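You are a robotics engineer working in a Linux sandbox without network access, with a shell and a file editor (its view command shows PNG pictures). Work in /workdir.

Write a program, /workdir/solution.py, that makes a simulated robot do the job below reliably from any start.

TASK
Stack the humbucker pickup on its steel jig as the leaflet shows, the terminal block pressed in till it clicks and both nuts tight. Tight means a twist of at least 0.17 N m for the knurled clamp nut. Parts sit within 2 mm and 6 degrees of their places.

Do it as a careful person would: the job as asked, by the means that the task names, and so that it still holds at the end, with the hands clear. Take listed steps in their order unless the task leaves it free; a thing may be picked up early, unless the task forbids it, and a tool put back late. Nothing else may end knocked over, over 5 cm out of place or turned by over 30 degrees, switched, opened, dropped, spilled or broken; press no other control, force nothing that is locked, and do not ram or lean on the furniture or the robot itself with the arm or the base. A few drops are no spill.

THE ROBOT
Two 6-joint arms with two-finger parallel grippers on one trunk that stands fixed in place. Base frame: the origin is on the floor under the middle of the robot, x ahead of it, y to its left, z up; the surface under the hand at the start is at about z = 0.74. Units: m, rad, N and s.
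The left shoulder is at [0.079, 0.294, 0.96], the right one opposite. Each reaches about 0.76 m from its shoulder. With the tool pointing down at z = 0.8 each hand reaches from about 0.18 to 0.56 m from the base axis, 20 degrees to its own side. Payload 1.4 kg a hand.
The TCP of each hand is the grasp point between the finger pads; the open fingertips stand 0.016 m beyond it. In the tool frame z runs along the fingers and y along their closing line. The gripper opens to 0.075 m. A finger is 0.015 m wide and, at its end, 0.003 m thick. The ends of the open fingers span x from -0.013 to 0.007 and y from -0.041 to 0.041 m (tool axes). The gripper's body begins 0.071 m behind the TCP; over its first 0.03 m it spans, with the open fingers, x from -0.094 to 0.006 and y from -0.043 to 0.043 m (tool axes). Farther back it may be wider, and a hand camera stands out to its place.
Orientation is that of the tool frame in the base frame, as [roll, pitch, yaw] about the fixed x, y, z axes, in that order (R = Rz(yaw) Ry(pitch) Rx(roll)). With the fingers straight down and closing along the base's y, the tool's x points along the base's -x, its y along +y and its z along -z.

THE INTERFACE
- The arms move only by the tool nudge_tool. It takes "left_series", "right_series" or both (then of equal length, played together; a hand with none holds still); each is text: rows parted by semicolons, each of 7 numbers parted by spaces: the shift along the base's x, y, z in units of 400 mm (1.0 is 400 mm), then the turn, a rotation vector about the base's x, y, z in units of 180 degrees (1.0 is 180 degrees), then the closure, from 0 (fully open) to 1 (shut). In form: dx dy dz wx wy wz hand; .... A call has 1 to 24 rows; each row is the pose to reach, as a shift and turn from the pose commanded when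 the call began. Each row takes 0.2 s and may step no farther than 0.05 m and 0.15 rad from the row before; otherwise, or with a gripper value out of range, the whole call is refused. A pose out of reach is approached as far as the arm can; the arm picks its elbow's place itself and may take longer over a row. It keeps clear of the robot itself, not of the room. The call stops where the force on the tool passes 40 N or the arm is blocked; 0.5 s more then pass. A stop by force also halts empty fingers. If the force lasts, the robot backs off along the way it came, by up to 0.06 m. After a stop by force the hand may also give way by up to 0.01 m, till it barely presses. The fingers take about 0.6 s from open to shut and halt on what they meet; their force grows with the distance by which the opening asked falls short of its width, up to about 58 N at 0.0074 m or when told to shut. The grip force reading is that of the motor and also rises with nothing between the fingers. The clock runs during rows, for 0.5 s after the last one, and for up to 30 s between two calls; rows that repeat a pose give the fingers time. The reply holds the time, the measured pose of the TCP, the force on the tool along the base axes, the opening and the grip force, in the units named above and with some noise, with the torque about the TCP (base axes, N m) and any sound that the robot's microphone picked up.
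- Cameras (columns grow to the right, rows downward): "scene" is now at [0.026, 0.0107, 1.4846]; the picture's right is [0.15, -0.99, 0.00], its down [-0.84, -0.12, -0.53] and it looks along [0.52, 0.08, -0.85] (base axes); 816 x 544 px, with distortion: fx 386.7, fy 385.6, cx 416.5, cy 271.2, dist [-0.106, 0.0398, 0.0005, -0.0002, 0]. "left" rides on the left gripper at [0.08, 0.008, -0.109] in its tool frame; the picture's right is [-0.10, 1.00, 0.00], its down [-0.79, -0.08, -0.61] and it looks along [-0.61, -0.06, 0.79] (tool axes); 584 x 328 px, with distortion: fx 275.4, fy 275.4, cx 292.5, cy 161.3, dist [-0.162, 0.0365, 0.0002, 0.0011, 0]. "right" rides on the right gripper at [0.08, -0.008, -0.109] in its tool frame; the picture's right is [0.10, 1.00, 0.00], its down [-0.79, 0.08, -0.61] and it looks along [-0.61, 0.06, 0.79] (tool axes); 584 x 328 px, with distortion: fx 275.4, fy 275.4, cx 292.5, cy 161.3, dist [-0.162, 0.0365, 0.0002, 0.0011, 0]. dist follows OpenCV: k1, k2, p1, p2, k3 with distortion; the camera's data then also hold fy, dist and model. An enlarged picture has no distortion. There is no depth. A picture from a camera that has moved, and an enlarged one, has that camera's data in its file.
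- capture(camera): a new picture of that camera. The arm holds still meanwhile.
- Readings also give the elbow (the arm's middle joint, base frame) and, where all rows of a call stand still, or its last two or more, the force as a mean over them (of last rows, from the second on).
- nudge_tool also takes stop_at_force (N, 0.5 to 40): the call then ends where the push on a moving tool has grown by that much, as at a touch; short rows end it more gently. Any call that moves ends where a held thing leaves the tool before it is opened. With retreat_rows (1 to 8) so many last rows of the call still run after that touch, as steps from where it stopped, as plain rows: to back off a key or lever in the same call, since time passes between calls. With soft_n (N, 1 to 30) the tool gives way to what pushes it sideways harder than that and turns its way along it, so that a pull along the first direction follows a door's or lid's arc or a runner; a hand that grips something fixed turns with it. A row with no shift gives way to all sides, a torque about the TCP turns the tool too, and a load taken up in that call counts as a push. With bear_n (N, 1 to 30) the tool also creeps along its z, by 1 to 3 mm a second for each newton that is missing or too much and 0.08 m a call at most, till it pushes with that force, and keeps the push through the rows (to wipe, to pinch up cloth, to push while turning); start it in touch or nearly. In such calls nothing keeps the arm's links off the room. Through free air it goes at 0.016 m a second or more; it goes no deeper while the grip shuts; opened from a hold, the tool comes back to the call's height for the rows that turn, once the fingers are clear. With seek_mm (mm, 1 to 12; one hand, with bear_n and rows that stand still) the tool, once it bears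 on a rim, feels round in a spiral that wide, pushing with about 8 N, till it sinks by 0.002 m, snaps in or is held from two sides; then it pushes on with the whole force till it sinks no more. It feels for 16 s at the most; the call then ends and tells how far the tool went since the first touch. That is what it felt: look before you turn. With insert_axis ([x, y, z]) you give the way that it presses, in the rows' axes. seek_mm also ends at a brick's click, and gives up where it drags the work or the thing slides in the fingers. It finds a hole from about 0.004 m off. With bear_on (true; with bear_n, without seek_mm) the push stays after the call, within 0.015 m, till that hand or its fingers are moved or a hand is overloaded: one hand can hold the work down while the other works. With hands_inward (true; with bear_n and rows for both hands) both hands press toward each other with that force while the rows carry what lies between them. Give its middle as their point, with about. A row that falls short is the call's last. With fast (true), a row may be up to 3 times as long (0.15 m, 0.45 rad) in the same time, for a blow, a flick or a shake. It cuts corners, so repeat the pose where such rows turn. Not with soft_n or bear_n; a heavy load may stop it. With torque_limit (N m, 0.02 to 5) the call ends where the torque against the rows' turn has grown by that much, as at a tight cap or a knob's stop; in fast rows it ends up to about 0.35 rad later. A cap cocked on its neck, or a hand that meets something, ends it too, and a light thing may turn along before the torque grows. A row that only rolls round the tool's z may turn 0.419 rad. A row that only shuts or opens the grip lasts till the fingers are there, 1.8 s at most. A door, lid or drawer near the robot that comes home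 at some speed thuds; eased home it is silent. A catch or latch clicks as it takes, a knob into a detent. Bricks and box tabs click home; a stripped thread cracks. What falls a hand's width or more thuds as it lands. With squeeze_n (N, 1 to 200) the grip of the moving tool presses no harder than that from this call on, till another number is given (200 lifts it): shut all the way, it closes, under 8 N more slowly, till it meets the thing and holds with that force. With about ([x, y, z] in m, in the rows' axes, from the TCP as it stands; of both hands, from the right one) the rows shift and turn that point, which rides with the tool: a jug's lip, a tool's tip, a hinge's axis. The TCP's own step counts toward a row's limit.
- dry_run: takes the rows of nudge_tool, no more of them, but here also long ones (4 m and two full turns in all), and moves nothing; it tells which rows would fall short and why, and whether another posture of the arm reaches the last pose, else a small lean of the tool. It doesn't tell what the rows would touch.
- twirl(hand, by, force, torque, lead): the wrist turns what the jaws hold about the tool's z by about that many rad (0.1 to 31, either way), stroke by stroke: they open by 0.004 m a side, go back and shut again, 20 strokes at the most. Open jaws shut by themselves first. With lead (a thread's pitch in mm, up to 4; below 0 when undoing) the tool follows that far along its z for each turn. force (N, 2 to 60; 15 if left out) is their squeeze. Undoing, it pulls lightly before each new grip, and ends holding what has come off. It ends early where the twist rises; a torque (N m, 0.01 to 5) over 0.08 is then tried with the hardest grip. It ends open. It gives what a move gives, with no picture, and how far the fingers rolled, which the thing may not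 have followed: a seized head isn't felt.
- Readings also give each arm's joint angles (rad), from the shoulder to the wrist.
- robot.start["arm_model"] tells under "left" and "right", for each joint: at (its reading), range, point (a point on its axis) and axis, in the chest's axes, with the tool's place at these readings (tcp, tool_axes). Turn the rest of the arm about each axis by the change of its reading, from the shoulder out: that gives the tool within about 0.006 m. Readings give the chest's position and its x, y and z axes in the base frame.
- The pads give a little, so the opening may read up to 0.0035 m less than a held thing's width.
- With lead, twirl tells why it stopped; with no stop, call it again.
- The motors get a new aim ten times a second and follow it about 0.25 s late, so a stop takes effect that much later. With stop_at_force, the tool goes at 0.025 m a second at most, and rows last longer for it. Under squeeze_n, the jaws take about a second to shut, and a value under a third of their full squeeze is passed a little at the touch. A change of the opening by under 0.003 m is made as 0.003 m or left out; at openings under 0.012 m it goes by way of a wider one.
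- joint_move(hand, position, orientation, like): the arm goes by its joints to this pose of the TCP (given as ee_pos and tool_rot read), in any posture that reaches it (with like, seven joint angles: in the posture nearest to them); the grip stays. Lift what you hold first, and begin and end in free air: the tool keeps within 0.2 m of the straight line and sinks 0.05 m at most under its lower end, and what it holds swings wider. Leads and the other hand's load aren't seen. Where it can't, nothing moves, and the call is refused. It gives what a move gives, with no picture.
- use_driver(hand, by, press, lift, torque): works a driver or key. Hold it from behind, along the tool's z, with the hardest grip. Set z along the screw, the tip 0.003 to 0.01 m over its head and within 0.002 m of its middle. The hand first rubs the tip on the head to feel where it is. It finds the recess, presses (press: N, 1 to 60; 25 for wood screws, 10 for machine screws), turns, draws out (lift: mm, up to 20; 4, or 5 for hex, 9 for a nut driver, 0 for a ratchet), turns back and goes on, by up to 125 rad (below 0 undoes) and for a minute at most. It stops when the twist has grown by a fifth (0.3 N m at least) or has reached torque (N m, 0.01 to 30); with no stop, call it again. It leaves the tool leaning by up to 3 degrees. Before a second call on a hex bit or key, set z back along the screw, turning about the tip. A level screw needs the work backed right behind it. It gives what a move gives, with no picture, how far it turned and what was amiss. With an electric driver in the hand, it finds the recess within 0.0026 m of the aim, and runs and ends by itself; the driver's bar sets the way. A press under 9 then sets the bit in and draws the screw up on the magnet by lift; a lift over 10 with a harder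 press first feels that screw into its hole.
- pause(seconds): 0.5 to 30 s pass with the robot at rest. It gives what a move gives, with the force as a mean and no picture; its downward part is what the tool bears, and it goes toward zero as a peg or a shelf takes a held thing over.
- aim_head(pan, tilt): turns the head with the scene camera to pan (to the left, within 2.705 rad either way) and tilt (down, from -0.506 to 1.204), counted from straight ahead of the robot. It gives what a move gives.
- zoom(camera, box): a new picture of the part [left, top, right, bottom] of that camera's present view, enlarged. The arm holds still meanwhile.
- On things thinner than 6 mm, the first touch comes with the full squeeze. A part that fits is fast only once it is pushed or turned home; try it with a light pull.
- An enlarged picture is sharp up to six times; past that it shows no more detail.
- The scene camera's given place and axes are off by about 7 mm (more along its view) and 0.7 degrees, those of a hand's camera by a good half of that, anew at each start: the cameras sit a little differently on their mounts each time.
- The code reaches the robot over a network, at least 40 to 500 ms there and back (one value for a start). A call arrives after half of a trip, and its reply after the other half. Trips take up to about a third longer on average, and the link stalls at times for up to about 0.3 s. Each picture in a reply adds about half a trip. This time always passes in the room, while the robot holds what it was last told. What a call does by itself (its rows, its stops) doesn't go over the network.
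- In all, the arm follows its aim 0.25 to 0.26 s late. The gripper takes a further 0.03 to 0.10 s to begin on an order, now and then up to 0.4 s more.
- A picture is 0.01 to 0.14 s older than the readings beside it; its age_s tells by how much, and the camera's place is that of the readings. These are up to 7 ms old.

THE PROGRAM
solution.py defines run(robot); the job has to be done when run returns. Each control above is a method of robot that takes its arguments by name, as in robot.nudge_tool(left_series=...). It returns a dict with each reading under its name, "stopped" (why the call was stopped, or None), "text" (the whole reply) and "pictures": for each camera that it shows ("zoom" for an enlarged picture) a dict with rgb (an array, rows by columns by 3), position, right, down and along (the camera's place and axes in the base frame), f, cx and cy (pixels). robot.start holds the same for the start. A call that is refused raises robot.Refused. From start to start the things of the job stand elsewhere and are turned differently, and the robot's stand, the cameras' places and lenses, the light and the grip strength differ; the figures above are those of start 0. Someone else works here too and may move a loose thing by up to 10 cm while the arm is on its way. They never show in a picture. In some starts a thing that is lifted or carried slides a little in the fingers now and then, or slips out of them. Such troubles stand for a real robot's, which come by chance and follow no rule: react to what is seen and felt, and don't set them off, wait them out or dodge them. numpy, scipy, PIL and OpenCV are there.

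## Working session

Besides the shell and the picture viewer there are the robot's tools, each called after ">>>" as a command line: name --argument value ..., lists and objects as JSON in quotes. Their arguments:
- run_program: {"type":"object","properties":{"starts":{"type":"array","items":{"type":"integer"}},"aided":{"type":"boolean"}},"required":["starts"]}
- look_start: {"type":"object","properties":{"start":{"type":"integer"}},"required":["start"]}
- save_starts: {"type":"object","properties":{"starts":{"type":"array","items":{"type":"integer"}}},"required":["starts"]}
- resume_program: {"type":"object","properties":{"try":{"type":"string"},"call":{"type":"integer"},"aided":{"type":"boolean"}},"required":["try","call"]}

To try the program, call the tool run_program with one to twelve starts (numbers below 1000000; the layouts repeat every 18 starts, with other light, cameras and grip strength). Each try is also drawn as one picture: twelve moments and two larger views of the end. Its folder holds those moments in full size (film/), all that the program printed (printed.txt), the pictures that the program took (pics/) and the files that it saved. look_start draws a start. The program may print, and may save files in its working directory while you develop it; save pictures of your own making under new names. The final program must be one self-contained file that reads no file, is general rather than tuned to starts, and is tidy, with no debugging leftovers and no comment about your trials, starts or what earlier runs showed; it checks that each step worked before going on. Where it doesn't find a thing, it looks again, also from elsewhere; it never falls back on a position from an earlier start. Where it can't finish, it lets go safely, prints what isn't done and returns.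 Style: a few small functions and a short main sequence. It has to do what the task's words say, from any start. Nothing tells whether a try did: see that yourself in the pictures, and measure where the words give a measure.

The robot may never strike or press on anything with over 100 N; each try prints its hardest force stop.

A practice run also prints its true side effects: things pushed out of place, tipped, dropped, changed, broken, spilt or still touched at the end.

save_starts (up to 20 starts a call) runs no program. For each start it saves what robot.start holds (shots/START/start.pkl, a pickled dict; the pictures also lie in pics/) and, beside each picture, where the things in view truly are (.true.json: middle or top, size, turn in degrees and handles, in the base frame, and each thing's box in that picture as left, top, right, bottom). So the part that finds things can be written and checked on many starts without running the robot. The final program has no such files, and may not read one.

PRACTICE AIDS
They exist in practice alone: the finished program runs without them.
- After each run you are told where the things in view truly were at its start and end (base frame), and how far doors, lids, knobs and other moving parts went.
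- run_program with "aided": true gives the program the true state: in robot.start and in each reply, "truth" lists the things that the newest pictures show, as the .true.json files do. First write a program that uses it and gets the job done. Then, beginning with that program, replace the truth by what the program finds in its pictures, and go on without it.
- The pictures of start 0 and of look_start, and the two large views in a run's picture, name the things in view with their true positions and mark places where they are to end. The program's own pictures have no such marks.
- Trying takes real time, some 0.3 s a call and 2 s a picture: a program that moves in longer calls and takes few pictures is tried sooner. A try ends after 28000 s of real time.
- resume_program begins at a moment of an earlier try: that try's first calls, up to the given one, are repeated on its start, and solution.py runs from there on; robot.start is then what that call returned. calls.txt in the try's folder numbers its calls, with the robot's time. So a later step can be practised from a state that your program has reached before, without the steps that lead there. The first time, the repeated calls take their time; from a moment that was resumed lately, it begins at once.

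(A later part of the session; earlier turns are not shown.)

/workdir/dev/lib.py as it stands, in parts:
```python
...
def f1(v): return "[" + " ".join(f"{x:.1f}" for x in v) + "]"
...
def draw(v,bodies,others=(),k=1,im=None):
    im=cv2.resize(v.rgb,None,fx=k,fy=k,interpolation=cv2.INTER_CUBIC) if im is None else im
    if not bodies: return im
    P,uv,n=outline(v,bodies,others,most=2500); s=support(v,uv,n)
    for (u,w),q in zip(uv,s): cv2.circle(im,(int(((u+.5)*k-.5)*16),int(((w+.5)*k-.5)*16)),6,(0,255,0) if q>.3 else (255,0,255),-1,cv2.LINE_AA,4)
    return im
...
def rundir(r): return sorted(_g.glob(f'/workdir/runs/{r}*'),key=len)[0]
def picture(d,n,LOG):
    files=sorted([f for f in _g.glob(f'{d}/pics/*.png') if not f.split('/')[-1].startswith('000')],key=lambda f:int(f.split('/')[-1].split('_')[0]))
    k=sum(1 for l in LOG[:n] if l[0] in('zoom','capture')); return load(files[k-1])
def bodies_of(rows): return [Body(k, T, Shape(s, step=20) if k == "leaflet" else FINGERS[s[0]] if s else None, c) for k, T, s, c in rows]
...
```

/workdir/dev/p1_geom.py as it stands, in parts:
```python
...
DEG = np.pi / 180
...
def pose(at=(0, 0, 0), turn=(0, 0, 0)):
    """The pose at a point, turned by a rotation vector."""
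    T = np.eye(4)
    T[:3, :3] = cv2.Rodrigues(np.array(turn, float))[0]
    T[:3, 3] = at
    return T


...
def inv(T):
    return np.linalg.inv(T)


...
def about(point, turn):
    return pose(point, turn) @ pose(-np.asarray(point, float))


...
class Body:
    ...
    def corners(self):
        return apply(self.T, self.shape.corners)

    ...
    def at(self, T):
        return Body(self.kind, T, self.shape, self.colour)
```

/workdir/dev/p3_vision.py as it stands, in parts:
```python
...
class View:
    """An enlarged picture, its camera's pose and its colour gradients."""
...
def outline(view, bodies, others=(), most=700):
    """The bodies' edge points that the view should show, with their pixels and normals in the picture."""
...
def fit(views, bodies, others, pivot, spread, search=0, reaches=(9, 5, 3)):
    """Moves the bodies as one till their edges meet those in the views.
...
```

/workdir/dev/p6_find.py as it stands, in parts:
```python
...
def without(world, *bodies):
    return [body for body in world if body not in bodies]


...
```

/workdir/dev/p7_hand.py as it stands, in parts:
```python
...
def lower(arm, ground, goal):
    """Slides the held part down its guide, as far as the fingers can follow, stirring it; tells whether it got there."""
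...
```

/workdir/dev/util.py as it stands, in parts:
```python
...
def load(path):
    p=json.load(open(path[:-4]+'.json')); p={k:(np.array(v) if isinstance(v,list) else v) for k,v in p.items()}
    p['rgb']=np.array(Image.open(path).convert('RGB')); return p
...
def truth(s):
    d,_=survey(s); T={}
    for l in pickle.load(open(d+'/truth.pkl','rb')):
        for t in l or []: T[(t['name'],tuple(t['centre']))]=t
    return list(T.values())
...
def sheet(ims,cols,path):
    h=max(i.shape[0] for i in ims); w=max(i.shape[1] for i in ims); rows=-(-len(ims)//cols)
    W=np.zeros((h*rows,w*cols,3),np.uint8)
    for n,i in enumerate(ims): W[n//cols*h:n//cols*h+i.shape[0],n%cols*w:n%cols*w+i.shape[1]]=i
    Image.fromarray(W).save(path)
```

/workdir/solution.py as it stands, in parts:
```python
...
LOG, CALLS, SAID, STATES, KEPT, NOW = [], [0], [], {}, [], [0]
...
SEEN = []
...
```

View /tmp/a.png

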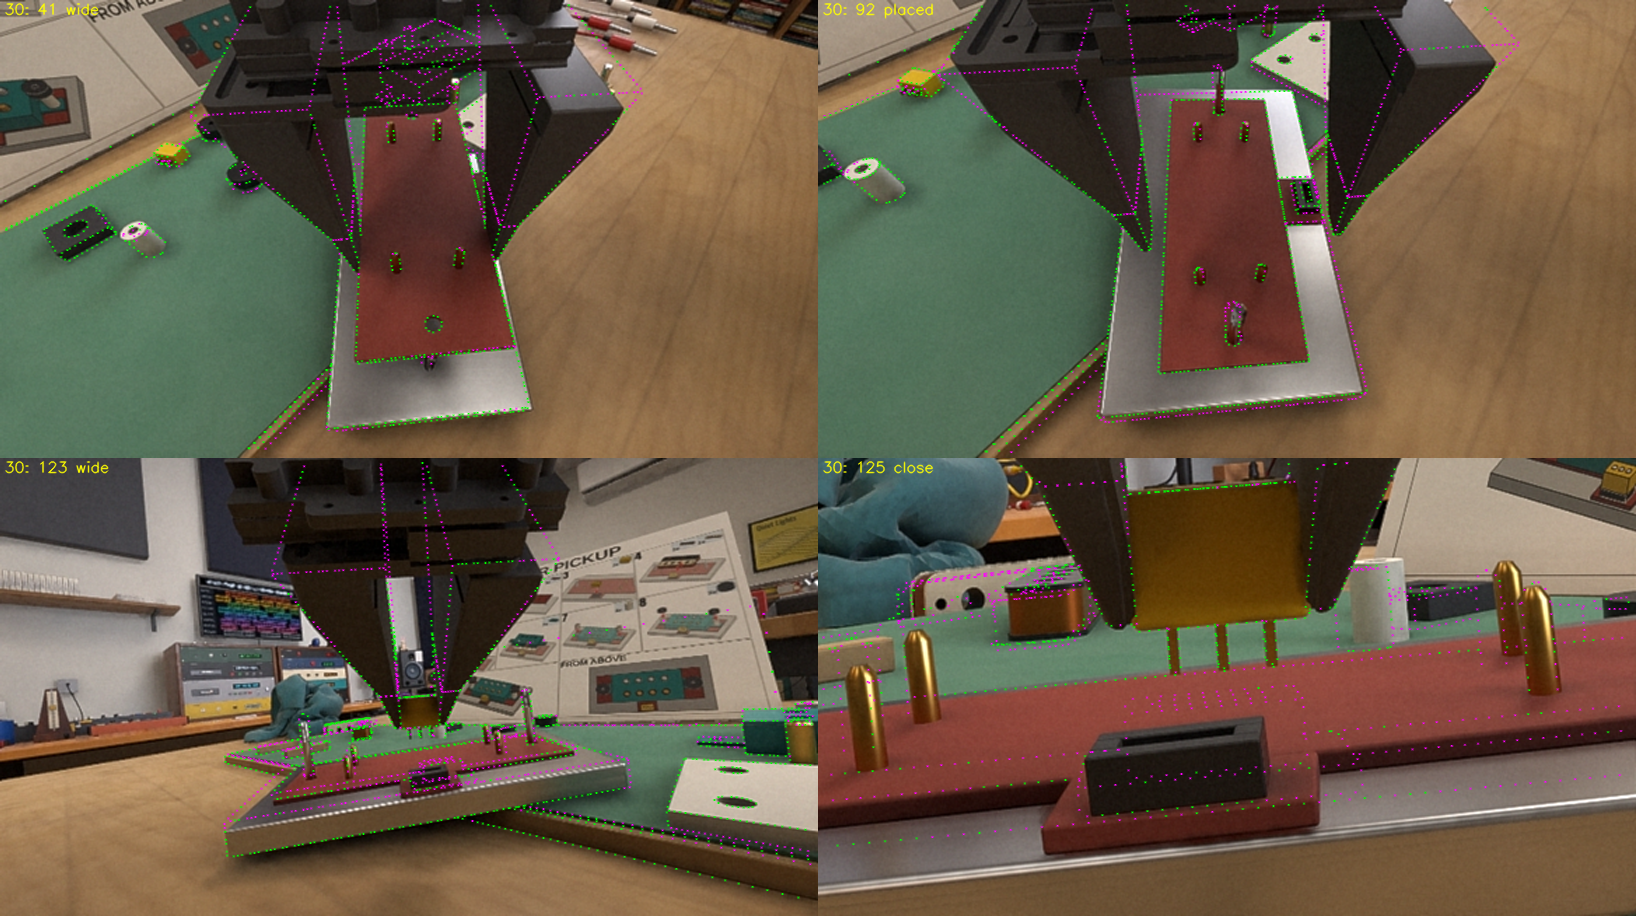

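```bash
cd /workdir/dev; export OMP_NUM_THREADS=1 OPENBLAS_NUM_THREADS=1; ls ../shots/12 ../shots/12/pics; python - <<'E'
import json,glob
for s in range(18):
    f=glob.glob(f'/workdir/shots/{s}/**/*scene*.true.json',recursive=True)[0]
    d=json.load(open(f))
    things=d if isinstance(d,list) else d.get('things',d)
    for t in things:
        if 'jig' in json.dumps(t).lower(): print(s,{k:v for k,v in t.items() if k not in('box',)})
E
cat t_find.py util.py
```

```text
../shots/12:
pics
start.pkl

../shots/12/pics:
000_left.json
000_left.png
000_left.true.json
000_right.json
000_right.png
000_right.true.json
000_scene.json
000_scene.png
000_scene.true.json
0 {'name': 'potting jig', 'centre': [0.475, 0.05, 0.776], 'size': [0.18, 0.1, 0.05], 'yaw': -90.0, 'tilt': 0, 'foot_top_z': [0.751, 0.801]}
1 {'name': 'potting jig', 'centre': [0.475, 0.05, 0.776], 'size': [0.18, 0.1, 0.05], 'yaw': -90.0, 'tilt': 0, 'foot_top_z': [0.751, 0.801]}
2 {'name': 'potting jig', 'centre': [0.435, 0.023, 0.775], 'size': [0.18, 0.1, 0.05], 'yaw': 179.0, 'tilt': 1, 'foot_top_z': [0.748, 0.801]}
3 {'name': 'potting jig', 'centre': [0.475, 0.05, 0.776], 'size': [0.18, 0.1, 0.05], 'yaw': -90.0, 'tilt': 0, 'foot_top_z': [0.751, 0.801]}
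4 {'name': 'potting jig', 'centre': [0.515, 0.068, 0.776], 'size': [0.18, 0.1, 0.05], 'yaw': 90.0, 'tilt': 0, 'foot_top_z': [0.751, 0.801]}
5 {'name': 'potting jig', 'centre': [0.475, 0.15, 0.776], 'size': [0.18, 0.1, 0.05], 'yaw': -90.0, 'tilt': 0, 'foot_top_z': [0.751, 0.801]}
6 {'name': 'potting jig', 'centre': [0.475, 0.05, 0.776], 'size': [0.18, 0.1, 0.05], 'yaw': -90.0, 'tilt': 0, 'foot_top_z': [0.751, 0.801]}
7 {'name': 'potting jig', 'centre': [0.475, 0.05, 0.776], 'size': [0.18, 0.1, 0.05], 'yaw': -90.0, 'tilt': 0, 'foot_top_z': [0.751, 0.801]}
8 {'name': 'potting jig', 'centre': [0.412, 0.072, 0.774], 'size': [0.18, 0.1, 0.05], 'yaw': 167.0, 'tilt': 2, 'foot_top_z': [0.747, 0.802]}
9 {'name': 'potting jig', 'centre': [0.475, 0.05, 0.776], 'size': [0.18, 0.1, 0.05], 'yaw': -90.0, 'tilt': 0, 'foot_top_z': [0.751, 0.801]}
10 {'name': 'potting jig', 'centre': [0.417, 0.048, 0.776], 'size': [0.18, 0.1, 0.05], 'yaw': 116.0, 'tilt': 0, 'foot_top_z': [0.751, 0.801]}
11 {'name': 'potting jig', 'centre': [0.475, 0.15, 0.776], 'size': [0.18, 0.1, 0.05], 'yaw': -90.0, 'tilt': 0, 'foot_top_z': [0.751, 0.801]}
12 {'name': 'potting jig', 'centre': [0.402, 0.234, 0.774], 'size': [0.18, 0.1, 0.05], 'yaw': -45.0, 'tilt': 4, 'foot_top_z': [0.743, 0.806]}
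13 {'name': 'potting jig', 'centre': [0.498, 0.168, 0.776], 'size': [0.18, 0.1, 0.05], 'yaw': 80.0, 'tilt': 0, 'foot_top_z': [0.751, 0.801]}
14 {'name': 'potting jig', 'centre': [0.475, 0.15, 0.776], 'size': [0.18, 0.1, 0.05], 'yaw': -90.0, 'tilt': 0, 'foot_top_z': [0.751, 0.801]}
15 {'name': 'potting jig', 'centre': [0.475, 0.1, 0.776], 'size': [0.18, 0.1, 0.05], 'yaw': -90.0, 'tilt': 0, 'foot_top_z': [0.751, 0.801]}
16 {'name': 'potting jig', 'centre': [0.475, 0.25, 0.776], 'size': [0.18, 0.1, 0.05], 'yaw': -90.0, 'tilt': 0, 'foot_top_z': [0.751, 0.801]}
17 {'name': 'potting jig', 'centre': [0.436, 0.063, 0.776], 'size': [0.18, 0.1, 0.05], 'yaw': -34.0, 'tilt': 0, 'foot_top_z': [0.751, 0.801]}
from lib import *
import sys,time
COUNTS={'jig':1,'plate':1,'cover':1,'coil':2,'block':1,'nut':2,'sleeve':2,'pole':8}
NAMES={'jig':'potting jig','plate':'pickup base plate','cover':'pickup cover','coil':'pickup coil','nut':'knurled clamp nut','sleeve':'clamp sleeve','pole':'pole piece'}
def go(s):
    t0=time.time(); d,ps=survey(s); T=truth(s)
    pl=[t for t in T if t['name']=='pickup base plate'][0]['centre']; mid=np.array([pl[0]*1000+80,pl[1]*1000-220,751])
    vs=[View(p,camera_pose(p)) for p in ps]; cam=type('C',(),{'zoom':lambda s,T,P:vs.pop(0)})(); v=Overview(cam,vs[0].T,mid); W=find_board(v); L=find_leaflet(v,W[0]); W+=L
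    for b in W: v.explain(b,[])
    out=f'{s} '
    for k,n in COUNTS.items():
        t=time.time(); F=find(v,W,k,n); W+=F
        off=W[0].T[:3,3]-[pl[0]*1000+94,pl[1]*1000-220,751]; G=pose([pl[0]*1000+94,pl[1]*1000-220,751],-np.pi/2*Z)@inv(W[0].T)
        out+=f'|{k[:2]} '+' '.join(f'{b.score*100:.0f}'+(f'{b.colour[0]}{b.val*100:.0f}' if b.kind=='coil' else b.colour[:1]) for b in F)+(f' ({F[-1].second*100:.0f})' if F else '')+(' MISSING' if len(F)<n else '')+(f' {time.time()-t:.0f}s' if 't' in sys.argv else '')
    bad=[]; crops=[]
    for t in T:
        k=[k for k,n in NAMES.items() if n==t['name']]
        if k:
            e=min([apply(G,b.middle)-1000*np.array(t['centre']) for b in W if b.kind==k[0]]+[np.ones(3)*99],key=norm)
            if norm(e)>3: crops.append(v.project(apply(inv(G),1000*np.array(t['centre']))).astype(int)); bad.append(f"{k[0]}{[int(1000*c) for c in t['centre']]}t{t['tilt']}{f1(e)}")
    print(out,f'{time.time()-t0:.0f}s',*bad,sep='  ',flush=True)
    pickle.dump([(b.kind,b.T,b.shape.solids if b.kind=='leaflet' else b.colour) for b in W],open(f'/tmp/w{s}.pkl','wb'))
    im=cv2.resize(v.rgb,None,fx=2,fy=2,interpolation=cv2.INTER_CUBIC)
    for b in W[4:]: draw(v,[b],near(W,b),2,im)
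    Image.fromarray(im).save(f'/tmp/f{s}.png'); pickle.dump((v.rgb,v.f,v.centre,v.T),open(f'/tmp/v{s}.pkl','wb'))
    return [cv2.putText(np.ascontiguousarray(im[max(0,2*y-140):2*y+140,max(0,2*x-140):2*x+140]),str(s),(2,14),0,.5,(255,255,0)) for x,y in crops]
if __name__=='__main__':
    from multiprocessing import Pool
    cv2.setNumThreads(1)
    with Pool(2) as p: ims=sum(p.map(go,[int(a) for a in sys.argv[1:] if a.isdigit()] or range(18),1),[])
    if ims: sheet(ims[:21],min(7,len(ims)),'/tmp/a.png')
import json,glob,pickle,numpy as np,cv2
from PIL import Image
def load(path):
    p=json.load(open(path[:-4]+'.json')); p={k:(np.array(v) if isinstance(v,list) else v) for k,v in p.items()}
    p['rgb']=np.array(Image.open(path).convert('RGB')); return p
def survey(s):
    d=[g for g in glob.glob(f'/workdir/runs/00[4-6]_start{s}')][0]
    return d,[load(f) for f in sorted(glob.glob(d+'/pics/*zoom.png'))]
def truth(s):
    d,_=survey(s); T={}
    for l in pickle.load(open(d+'/truth.pkl','rb')):
        for t in l or []: T[(t['name'],tuple(t['centre']))]=t
    return list(T.values())
def proj(p,X):
    c=(np.asarray(X,float)-p['position'])@np.array([p['right'],p['down'],p['along']]).T
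    return c[...,:2]/c[...,2:]*p['f']+[p['cx'],p['cy']]
def ortho(ps,x0,x1,y0,y1,z,res):
    xs=np.arange(x1,x0,-res); ys=np.arange(y1,y0,-res)
    X=np.stack([*np.meshgrid(xs,ys,indexing='ij'),np.full((len(xs),len(ys)),z)],-1)
    out=np.zeros(X.shape,np.uint8); best=np.zeros(X.shape[:2])
    for p in ps:
        uv=proj(p,X).astype(np.float32); h,w=p['rgb'].shape[:2]
        m=np.minimum(np.minimum(uv[...,0],w-1-uv[...,0]),np.minimum(uv[...,1],h-1-uv[...,1]))
        im=cv2.remap(p['rgb'],uv[...,0],uv[...,1],cv2.INTER_LINEAR); k=m>best; out[k]=im[k]; best[k]=m[k]
    return out
def sheet(ims,cols,path):
    h=max(i.shape[0] for i in ims); w=max(i.shape[1] for i in ims); rows=-(-len(ims)//cols)
    W=np.zeros((h*rows,w*cols,3),np.uint8)
    for n,i in enumerate(ims): W[n//cols*h:n//cols*h+i.shape[0],n%cols*w:n%cols*w+i.shape[1]]=i
    Image.fromarray(W).save(path)
```

```bash
cd /workdir/dev; export OMP_NUM_THREADS=1 OPENBLAS_NUM_THREADS=1; cat > t_tilt.py <<'E'
from lib import *
import sys
d=rundir('024_start30'); LOG,SEEN,STATES,KEPT=pickle.load(open(d+'/log.pkl','rb'))
ims=[]
for n,label,T,rows in SEEN:
    if label not in('wide','bearings'): continue
    v=View(picture(d,n,LOG),T); B=bodies_of(rows); S=[b for b in B if b.kind=='jig']
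    if n>92: S+=[b for b in B if b.kind=='plate']
    O=without(B,*S); own=[b for b in O if b.kind=='finger']+([O[-1]] if label=='wide' else []); sc=without(O,*own)
    for srch in (5,0):
        M,sh=fit([v],sc,own+S,v.T,[5]*3+[.03]*3,srch); v.T=inv(M)@v.T
        for b in own: b.T=inv(M)@b.T
    best=(0,)
    for tilt in (0,-3,-6):
        M=about(S[0].middle,tilt*DEG*Y)
        for srch in (5,2,0):
            m,s=fit([v],[b.at(M@b.T) for b in S],O,pose(S[0].middle),[3,3,2,.03,.03,.03],srch); M=m@M
        if s>best[0]: best=(s,M,tilt)
    J=best[1]@S[0].T
    print(n,label,f'scene {sh:.2f} stack {best[0]:.2f} start {best[2]} at',f1(J[:3,3]),'up',f1(J[:3,2]/DEG),f'yaw {np.arctan2(J[1,0],J[0,0])/DEG:.1f}','low',f1([Body('jig',J).corners[:,2].min()]))
    if n in(41,123): ims.append(np.ascontiguousarray(draw(v,sc+[b.at(best[1]@b.T) for b in S],own,k=1.4)[::-1,::-1]))
sheet(ims,2,'/tmp/a.png')
E
python t_tilt.py
```

```text
20 bearings scene 0.87 stack 0.97 start 0 at [406.7 232.4 748.0] up [-4.6 0.7 57.1] yaw -44.6 low [739.8]
29 bearings scene 0.73 stack 0.88 start -6 at [407.4 235.1 750.8] up [-8.8 -5.3 56.4] yaw -44.0 low [738.0]
41 wide scene 0.67 stack 0.96 start -3 at [406.8 233.5 750.9] up [-7.5 1.6 56.8] yaw -44.5 low [737.3]
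123 wide scene 0.82 stack 0.85 start 0 at [405.4 232.8 749.4] up [-3.7 -0.1 57.2] yaw -44.3 low [743.2]
236 wide scene 0.80 stack 0.81 start -3 at [403.8 232.9 749.3] up [-3.9 0.1 57.2] yaw -45.1 low [742.5]
364 wide scene 0.83 stack 0.81 start -3 at [402.2 232.2 749.3] up [-4.2 0.1 57.1] yaw -45.4 low [741.9]
537 wide scene 0.81 stack 0.82 start -3 at [401.6 231.5 749.4] up [-6.3 -0.0 57.0] yaw -45.5 low [738.6]
570 wide scene 0.79 stack 0.79 start 0 at [402.0 231.9 749.5] up [-4.7 -0.0 57.1] yaw -45.9 low [741.4]
```

View /tmp/a.png

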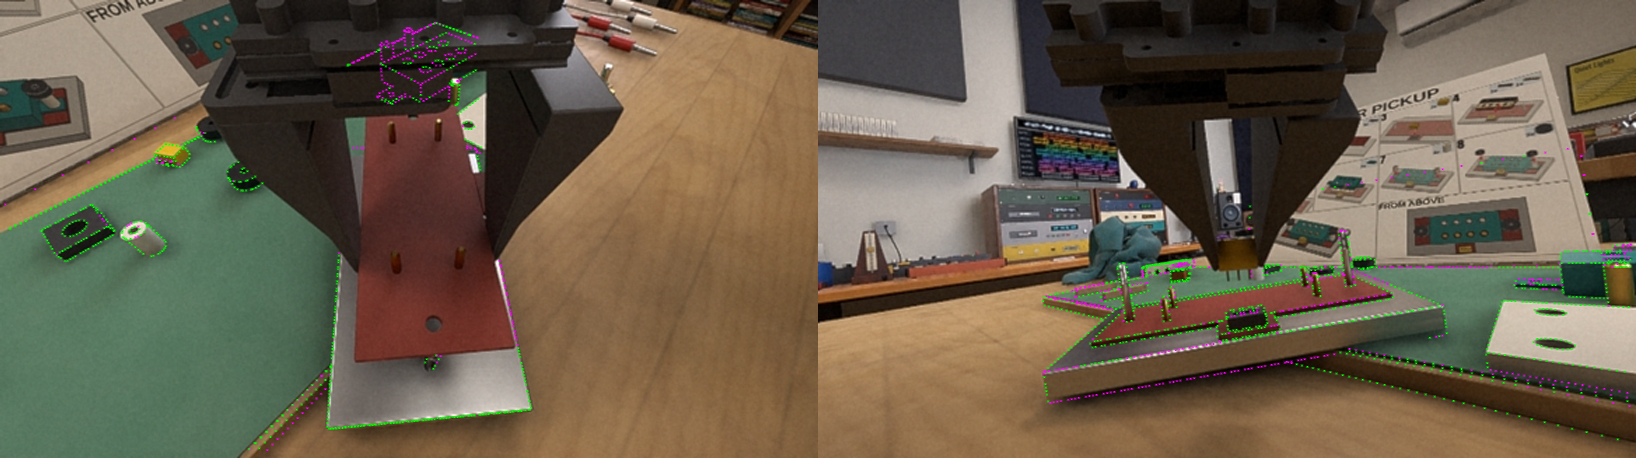

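```bash
cd /workdir/dev; export OMP_NUM_THREADS=1 OPENBLAS_NUM_THREADS=1; awk '$1>=385' ../runs/024_start21/said.txt | cut -c1-200 | head -70; python show.py 024_start21 392 406-408 500-512
```

```text
387  placed 0.89 tint 0.99 off [0.1 -0.1 -0.5][-0.8 -0.4 0.0]
387 checkpoint 11 pole
387 11 pole steel at [473.2 -144.7 768.5] right cost 5 tilt 25 skew 0 rest False
392  pick 0.77 0.31 tint 0.91  part [-0.1 -1.4 -0.0][0.0 -0.0 0.0] err [6.0 0.5 1.1][-0.4 -0.7 2.7] miss [-1.0 0.9 24.2][0.1 -0.3 0.1]
392 TROUBLE pole: it is not where it was
392 checkpoint 11 pole
403 stack 0.73
403 survey co0.93 nu0.91 nu0.89 sl0.78 sl0.73 pos0.61 pos0.23
403 11 pole steel at [386.3 -365.1 751.5] right cost 5 tilt 25 skew 0 rest False
406  pick 1.00 0.43 tint 1.00  part [0.4 -0.5 0.0][-0.0 -0.0 -0.0] err [5.1 2.7 -13.8][-2.0 6.7 0.7] miss [-18.7 8.7 10.3][-1.4 6.4 21.6]
408  pick 0.00 0.30 tint 0.11  part [0.0 0.0 0.0][0.0 0.0 -0.0] err [0.4 4.1 -14.9][-2.0 6.7 0.7] miss [-5.3 1.6 -0.7][-0.1 0.1 0.1]
408 TROUBLE pole: it is not where it was
408 checkpoint 11 pole
419 stack 0.72
419 survey co0.94 nu0.91 nu0.90 sl0.74 sl0.74 pos0.63 pos0.26
419 11 pole steel at [446.3 -366.8 751.5] right cost 5 tilt -5 skew 0 rest False
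422 TROUBLE pole: the hand's camera doesn't show what it should
422 checkpoint 11 pole
433 stack 0.73
433 survey co0.93 nu0.91 nu0.89 sl0.78 sl0.73 pos0.64 pos0.30
433 11 pole steel at [386.5 -365.9 751.5] right cost 5 tilt -5 skew 0 rest False
436  pick 0.65 0.27 tint 0.00  part [-0.2 1.5 0.0][-0.0 -0.0 -0.0] err [8.5 5.7 1.3][1.0 -0.9 2.5] miss [0.2 3.7 25.9][0.6 -0.9 0.2]
436 TROUBLE pole: it is not where it was
436 checkpoint 11 pole
447 stack 0.73
447 survey co0.93 nu0.91 nu0.89 sl0.76 sl0.74 pos0.64 pos0.28
447 11 pole steel at [446.0 -366.3 751.5] right cost 5 tilt 25 skew 0 rest False
450  pick 0.81 0.52 tint 0.00  part [0.3 -0.0 0.0][0.0 -0.0 -0.0] err [6.0 3.5 1.2][-0.2 -0.7 2.7] miss [-4.7 1.9 24.7][0.4 -0.6 0.3]
450 TROUBLE pole: it is not where it was
450 checkpoint 11 pole
461 stack 0.73
461 survey co0.93 nu0.90 nu0.89 sl0.75 sl0.73 pos0.63
461 11 pole steel at [575.7 -262.1 762.5] right cost 6 tilt 25 skew 0 rest False
464  pick 0.77 0.63 tint 0.38  part [0.2 0.2 0.0][0.0 -0.0 -0.0] err [6.5 0.3 1.5][0.3 -1.3 2.5] miss [-2.5 -0.5 21.6][0.3 -0.4 -8.5]
466  pick 0.00 0.80 tint 0.20  part [-0.0 -0.1 0.0][-0.0 0.0 0.0] err [6.6 0.5 1.7][0.3 -1.3 2.5] miss [0.3 0.0 1.3][0.2 -0.1 -0.1]
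467  closed 8.0 of 9.4 force 53.7 moved [0.2 0.3 1.2][0.2 -0.1 -0.1]
471  wide 0.78 0.75 stack [-0.0 -0.1 0.0][0.0 0.0 -0.0] err [6.3 -1.2 -0.3][-0.5 -0.7 2.8] miss [0.1 -1.1 31.7][-0.4 -0.0 0.3]
471   hold 0.90 [-0.2 -0.0 -0.1][0.4 -0.5 0.0] tries (0.0, 0, 1)
473   close 0.58 hold 0.98 [-0.1 0.1 -0.0][0.1 -0.0 -0.0] err [6.8 -1.8 -0.4][-0.5 -0.7 2.8]
473  hover miss [0.5 -1.0 4.9][-0.2 0.0 -0.0]
476   close 0.54 hold 0.75 [-0.1 -0.0 0.1][-0.3 0.4 -0.0] err [7.6 -2.5 -0.3][-0.5 -0.7 2.8]
476  stir 3 miss [-0.9 -2.2 -0.2][-0.7 0.5 0.1]
477  stir 4 miss [-2.0 -1.5 -9.0][-1.2 1.2 -0.2]
482  placed 0.72 tint 1.00 off [0.1 0.0 0.0][-0.6 -1.5 0.0]
482 checkpoint 12 pole
494 survey co0.93 nu0.90 nu0.89 sl0.75 sl0.73 pos0.24
494 12 pole steel at [477.6 -147.9 762.2] right cost 17 tilt -32 skew 0 rest [352.2 51.4 740.0]
500  pick 0.79 0.65 tint 1.00  part [-0.1 0.0 -0.0][0.1 0.0 0.3] err [8.3 3.5 -1.9][0.3 1.6 1.7] miss [4.2 -4.0 18.3][0.0 0.3 -7.2]
502  touched 0.3
504  pick 0.00 0.43 tint 1.00  part [-0.3 -0.0 -0.1][0.2 0.1 0.7] err [10.0 2.6 -1.6][0.3 1.6 1.7] miss [1.1 0.4 0.7][-0.3 0.2 -0.9]
505  closed 7.3 of 9.4 force 54.4 moved [1.5 -0.0 1.2][-0.3 0.2 -0.9]
509   hold 0.79 [-0.1 -0.0 -1.2][0.5 0.0 -0.0] tries (0.0, 0, 1)
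511   ! stopped in row 3 (right hand): the held thing left the tool; the commanded pose is now the measured one 
511 TROUBLE pole: stopped in row 3 (right hand): the held thing left the tool; the commanded pose is now the measured one
6
```

View /tmp/a.png

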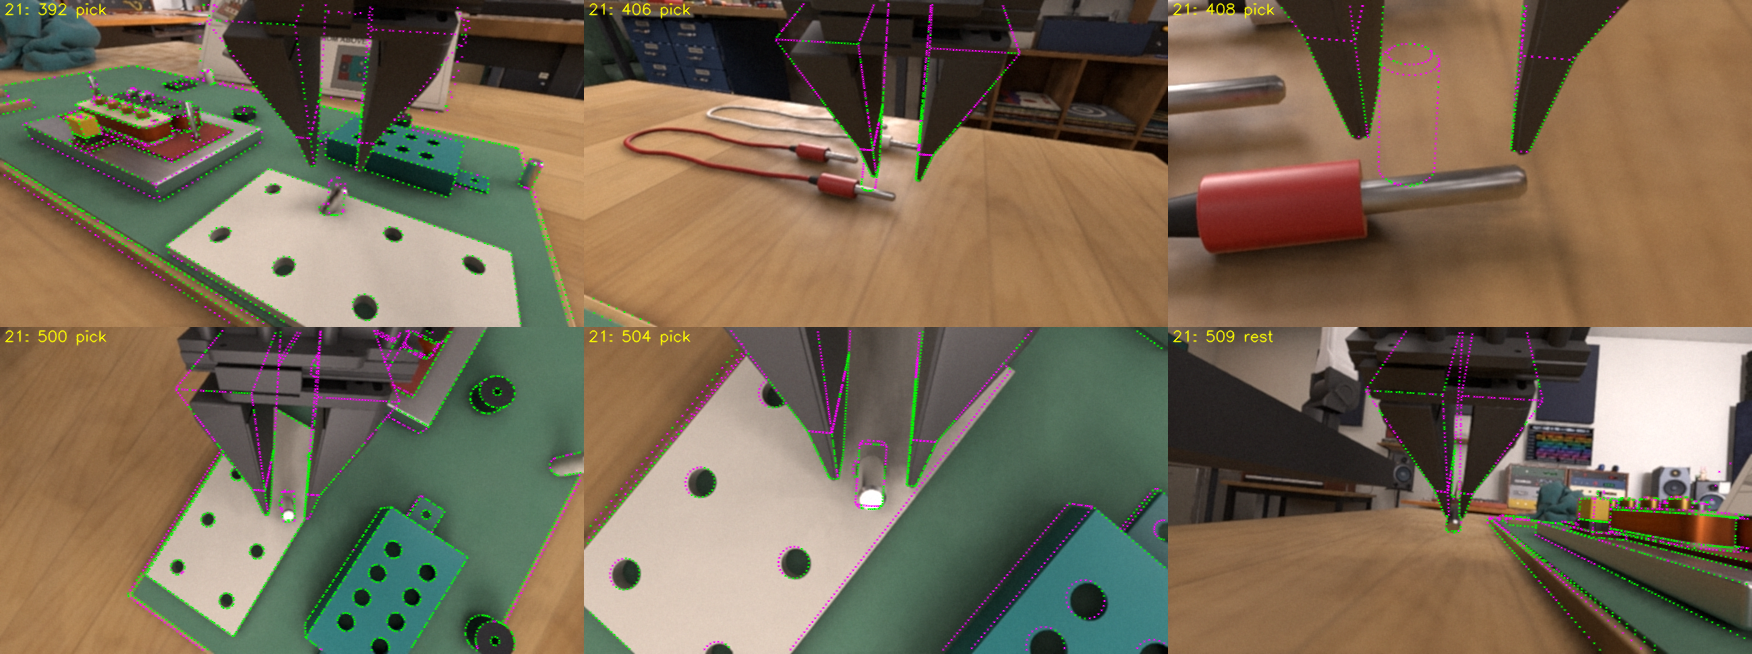

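```bash
cd /workdir/dev; export OMP_NUM_THREADS=1 OPENBLAS_NUM_THREADS=1; mkdir -p old8; cp p*.py dbg.py old8/; cat > t_cnt.py <<'E'
from lib import *
import glob,re
cnt=[]
for d in sorted(glob.glob('/workdir/runs/02[34]_*')):
    LOG,SEEN,STATES,KEPT=pickle.load(open(d+'/log.pkl','rb')); last=0
    for n,label,T,rows in SEEN:
        if label not in('pick','wide','rest','lost'): continue
        if label=='pick' and n-last<5: continue
        last=n
        v=View(picture(d,n,LOG),T); B=bodies_of(rows); own=[b for b in B if b.kind=='finger']
        cnt.append((len(outline(v,without(B,*own),own)[0]),d[-11:],n,label))
print(sorted(cnt)[:14])
E
python t_cnt.py; grep -h " pick 0\.[1-9]" ../runs/02[34]_*/said.txt | awk '$7 ~ /^[0-9]/ {printf "%s/%s/%s ", $4,$6,$7}'; echo; python - <<'E'
from util import *
for s in (3,8):
    for t in truth(s):
        if t['name']=='pole piece' and (t['tilt'] not in (0,180) or t['foot_top_z'][0]>.745): print(s,t['centre'],t['tilt'],t['foot_top_z'])
E
grep -h "^[0-9]* survey" ../runs/02[34]_*/said.txt | awk 'NF>15' | cut -c1-170 | head -12
```

```text
[(0, '024_start21', 422, 'lost'), (34, '024_start21', 406, 'pick'), (155, '/023_start0', 463, 'pick'), (176, '/023_start5', 502, 'pick'), (176, '/023_start9', 580, 'pick'), (193, '/023_start7', 784, 'pick'), (210, '024_start22', 816, 'pick'), (217, '/023_start7', 650, 'pick'), (220, '/023_start7', 242, 'pick'), (222, '/023_start5', 560, 'pick'), (239, '/023_start7', 266, 'pick'), (243, '/023_start9', 424, 'pick'), (249, '024_start20', 854, 'pick'), (258, '024_start20', 673, 'pick')]
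0.95/0.77/0.77 0.90/0.95/0.95 0.86/0.71/0.71 0.87/0.94/0.92 0.82/0.98/0.98 0.89/0.88/0.83 0.81/0.91/0.85 0.91/0.78/0.78 0.97/0.77/0.72 0.95/0.83/0.82 0.88/0.64/0.64 0.78/0.62/0.62 0.91/0.92/0.92 0.94/0.62/0.62 0.93/0.94/0.94 0.77/0.92/0.92 0.90/0.92/0.9 0.91/0.35/0.2 0.83/0.57/0.57 0.86/0.97/0.97 0.90/0.81/0.81 0.95/0.84/0.82 0.89/0.95/0.94 0.93/0.97/0.96 0.84/0.95/0.92 0.79/0.53/0.53 0.90/0.95/0.92 0.77/0.53/0.53 0.91/0.95/0.93 0.83/0.54/0.54 0.85/0.93/0.86 0.86/0.98/0.98 0.98/0.97/0.97 0.92/0.96/0.96 0.96/0.95/0.94 
3 [0.381, -0.097, 0.745] 90 [0.739, 0.75]
3 [0.382, -0.134, 0.745] 90 [0.738, 0.751]
3 [0.382, -0.21, 0.745] 90 [0.738, 0.751]
3 [0.502, -0.172, 0.762] 0 [0.751, 0.774]
3 [0.467, -0.145, 0.763] 29 [0.75, 0.775]
3 [0.569, -0.263, 0.762] 0 [0.751, 0.774]
3 [0.463, -0.077, 0.762] 0 [0.751, 0.774]
8 [0.487, 0.162, 0.762] 0 [0.751, 0.774]
8 [0.381, -0.199, 0.745] 90 [0.738, 0.751]
8 [0.42, -0.1, 0.762] 0 [0.751, 0.774]
8 [0.502, -0.113, 0.762] 0 [0.751, 0.774]
8 [0.497, -0.018, 0.762] 0 [0.751, 0.774]
8 [0.411, -0.073, 0.762] 0 [0.751, 0.774]
8 [0.568, -0.269, 0.762] 0 [0.751, 0.774]
8 [0.631, -0.178, 0.762] 0 [0.751, 0.774]
13 survey pl0.72 co0.94 cob0.68 coc0.47 bl0.66 nu0.91 nu0.90 sl0.84 sl0.56 pob0.80 pob0.74 pob0.71 pos0.69 pob0.58 pos0.51 pos0.51 pos0.45
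142 survey co0.94 cob0.68 coc0.50 bl0.56 nu0.92 nu0.91 sl0.80 sl0.55 pob0.79 pob0.76 pos0.69 pob0.68 pob0.55 pos0.54 pos0.52 pos0.50
13 survey pl0.64 co0.86 cob0.76 coc0.52 bl0.76 nu0.92 nu0.90 sl0.74 sl0.63 pob0.74 pos0.73 pos0.72 pos0.65 pob0.56 pob0.53 pob0.47 pos0.45
67 survey co0.87 cob0.75 coc0.51 bl0.87 nu0.91 nu0.88 sl0.73 sl0.61 pos0.77 pos0.71 pob0.70 pob0.65 pos0.63 pob0.53 pob0.51 pos0.43
13 survey pl0.73 co0.94 coc0.59 cob0.46 bl0.81 nu0.91 nu0.89 sl0.84 sl0.70 pob0.84 pos0.74 pob0.72 pos0.69 pob0.63 pob0.61 pos0.53 pos0.33
128 survey co0.95 coc0.63 cob0.44 nu0.90 nu0.88 sl0.86 sl0.71 pob0.83 pos0.75 pob0.74 pos0.69 pob0.65 pob0.64 pos0.54 pos0.40
13 survey pl0.72 co0.95 cob0.74 coc0.46 bl0.72 nu0.91 nu0.80 sl0.87 sl0.77 pob0.81 pos0.69 pos0.67 pob0.67 pos0.60 pob0.59 pos0.56 pob0.47
13 survey pl0.74 co0.94 cob0.71 coc0.48 bl0.75 nu0.92 nu0.91 sl0.82 sl0.69 pob0.78 pob0.74 pob0.65 pos0.64 pob0.62 pos0.60 pos0.56 pos0.51
13 survey pl0.71 co0.93 cob0.78 coc0.54 bl0.69 nu0.92 nu0.90 sl0.76 sl0.72 pob0.73 pob0.71 pob0.71 pos0.64 pob0.61 pos0.59 pos0.40 pos0.31
73 survey co0.93 cob0.79 coc0.56 bl0.71 nu0.92 nu0.89 sl0.72 sl0.71 pob0.74 pob0.71 pos0.65 pob0.63 pob0.62 pos0.58 pos0.37 pos0.31
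13 survey pl0.73 co0.95 cob0.73 coc0.48 bl0.85 nu0.91 nu0.90 sl0.71 sl0.67 pob0.89 pob0.78 pos0.70 pob0.58 pos0.56 pob0.53 pos0.52 pos0.46
13 survey pl0.66 co0.97 cob0.70 coc0.61 bl0.75 nu0.91 nu0.89 sl0.87 sl0.87 pob0.78 pob0.75 pob0.59 pos0.56 pos0.55 pos0.54 pob0.53 pos0.52
```

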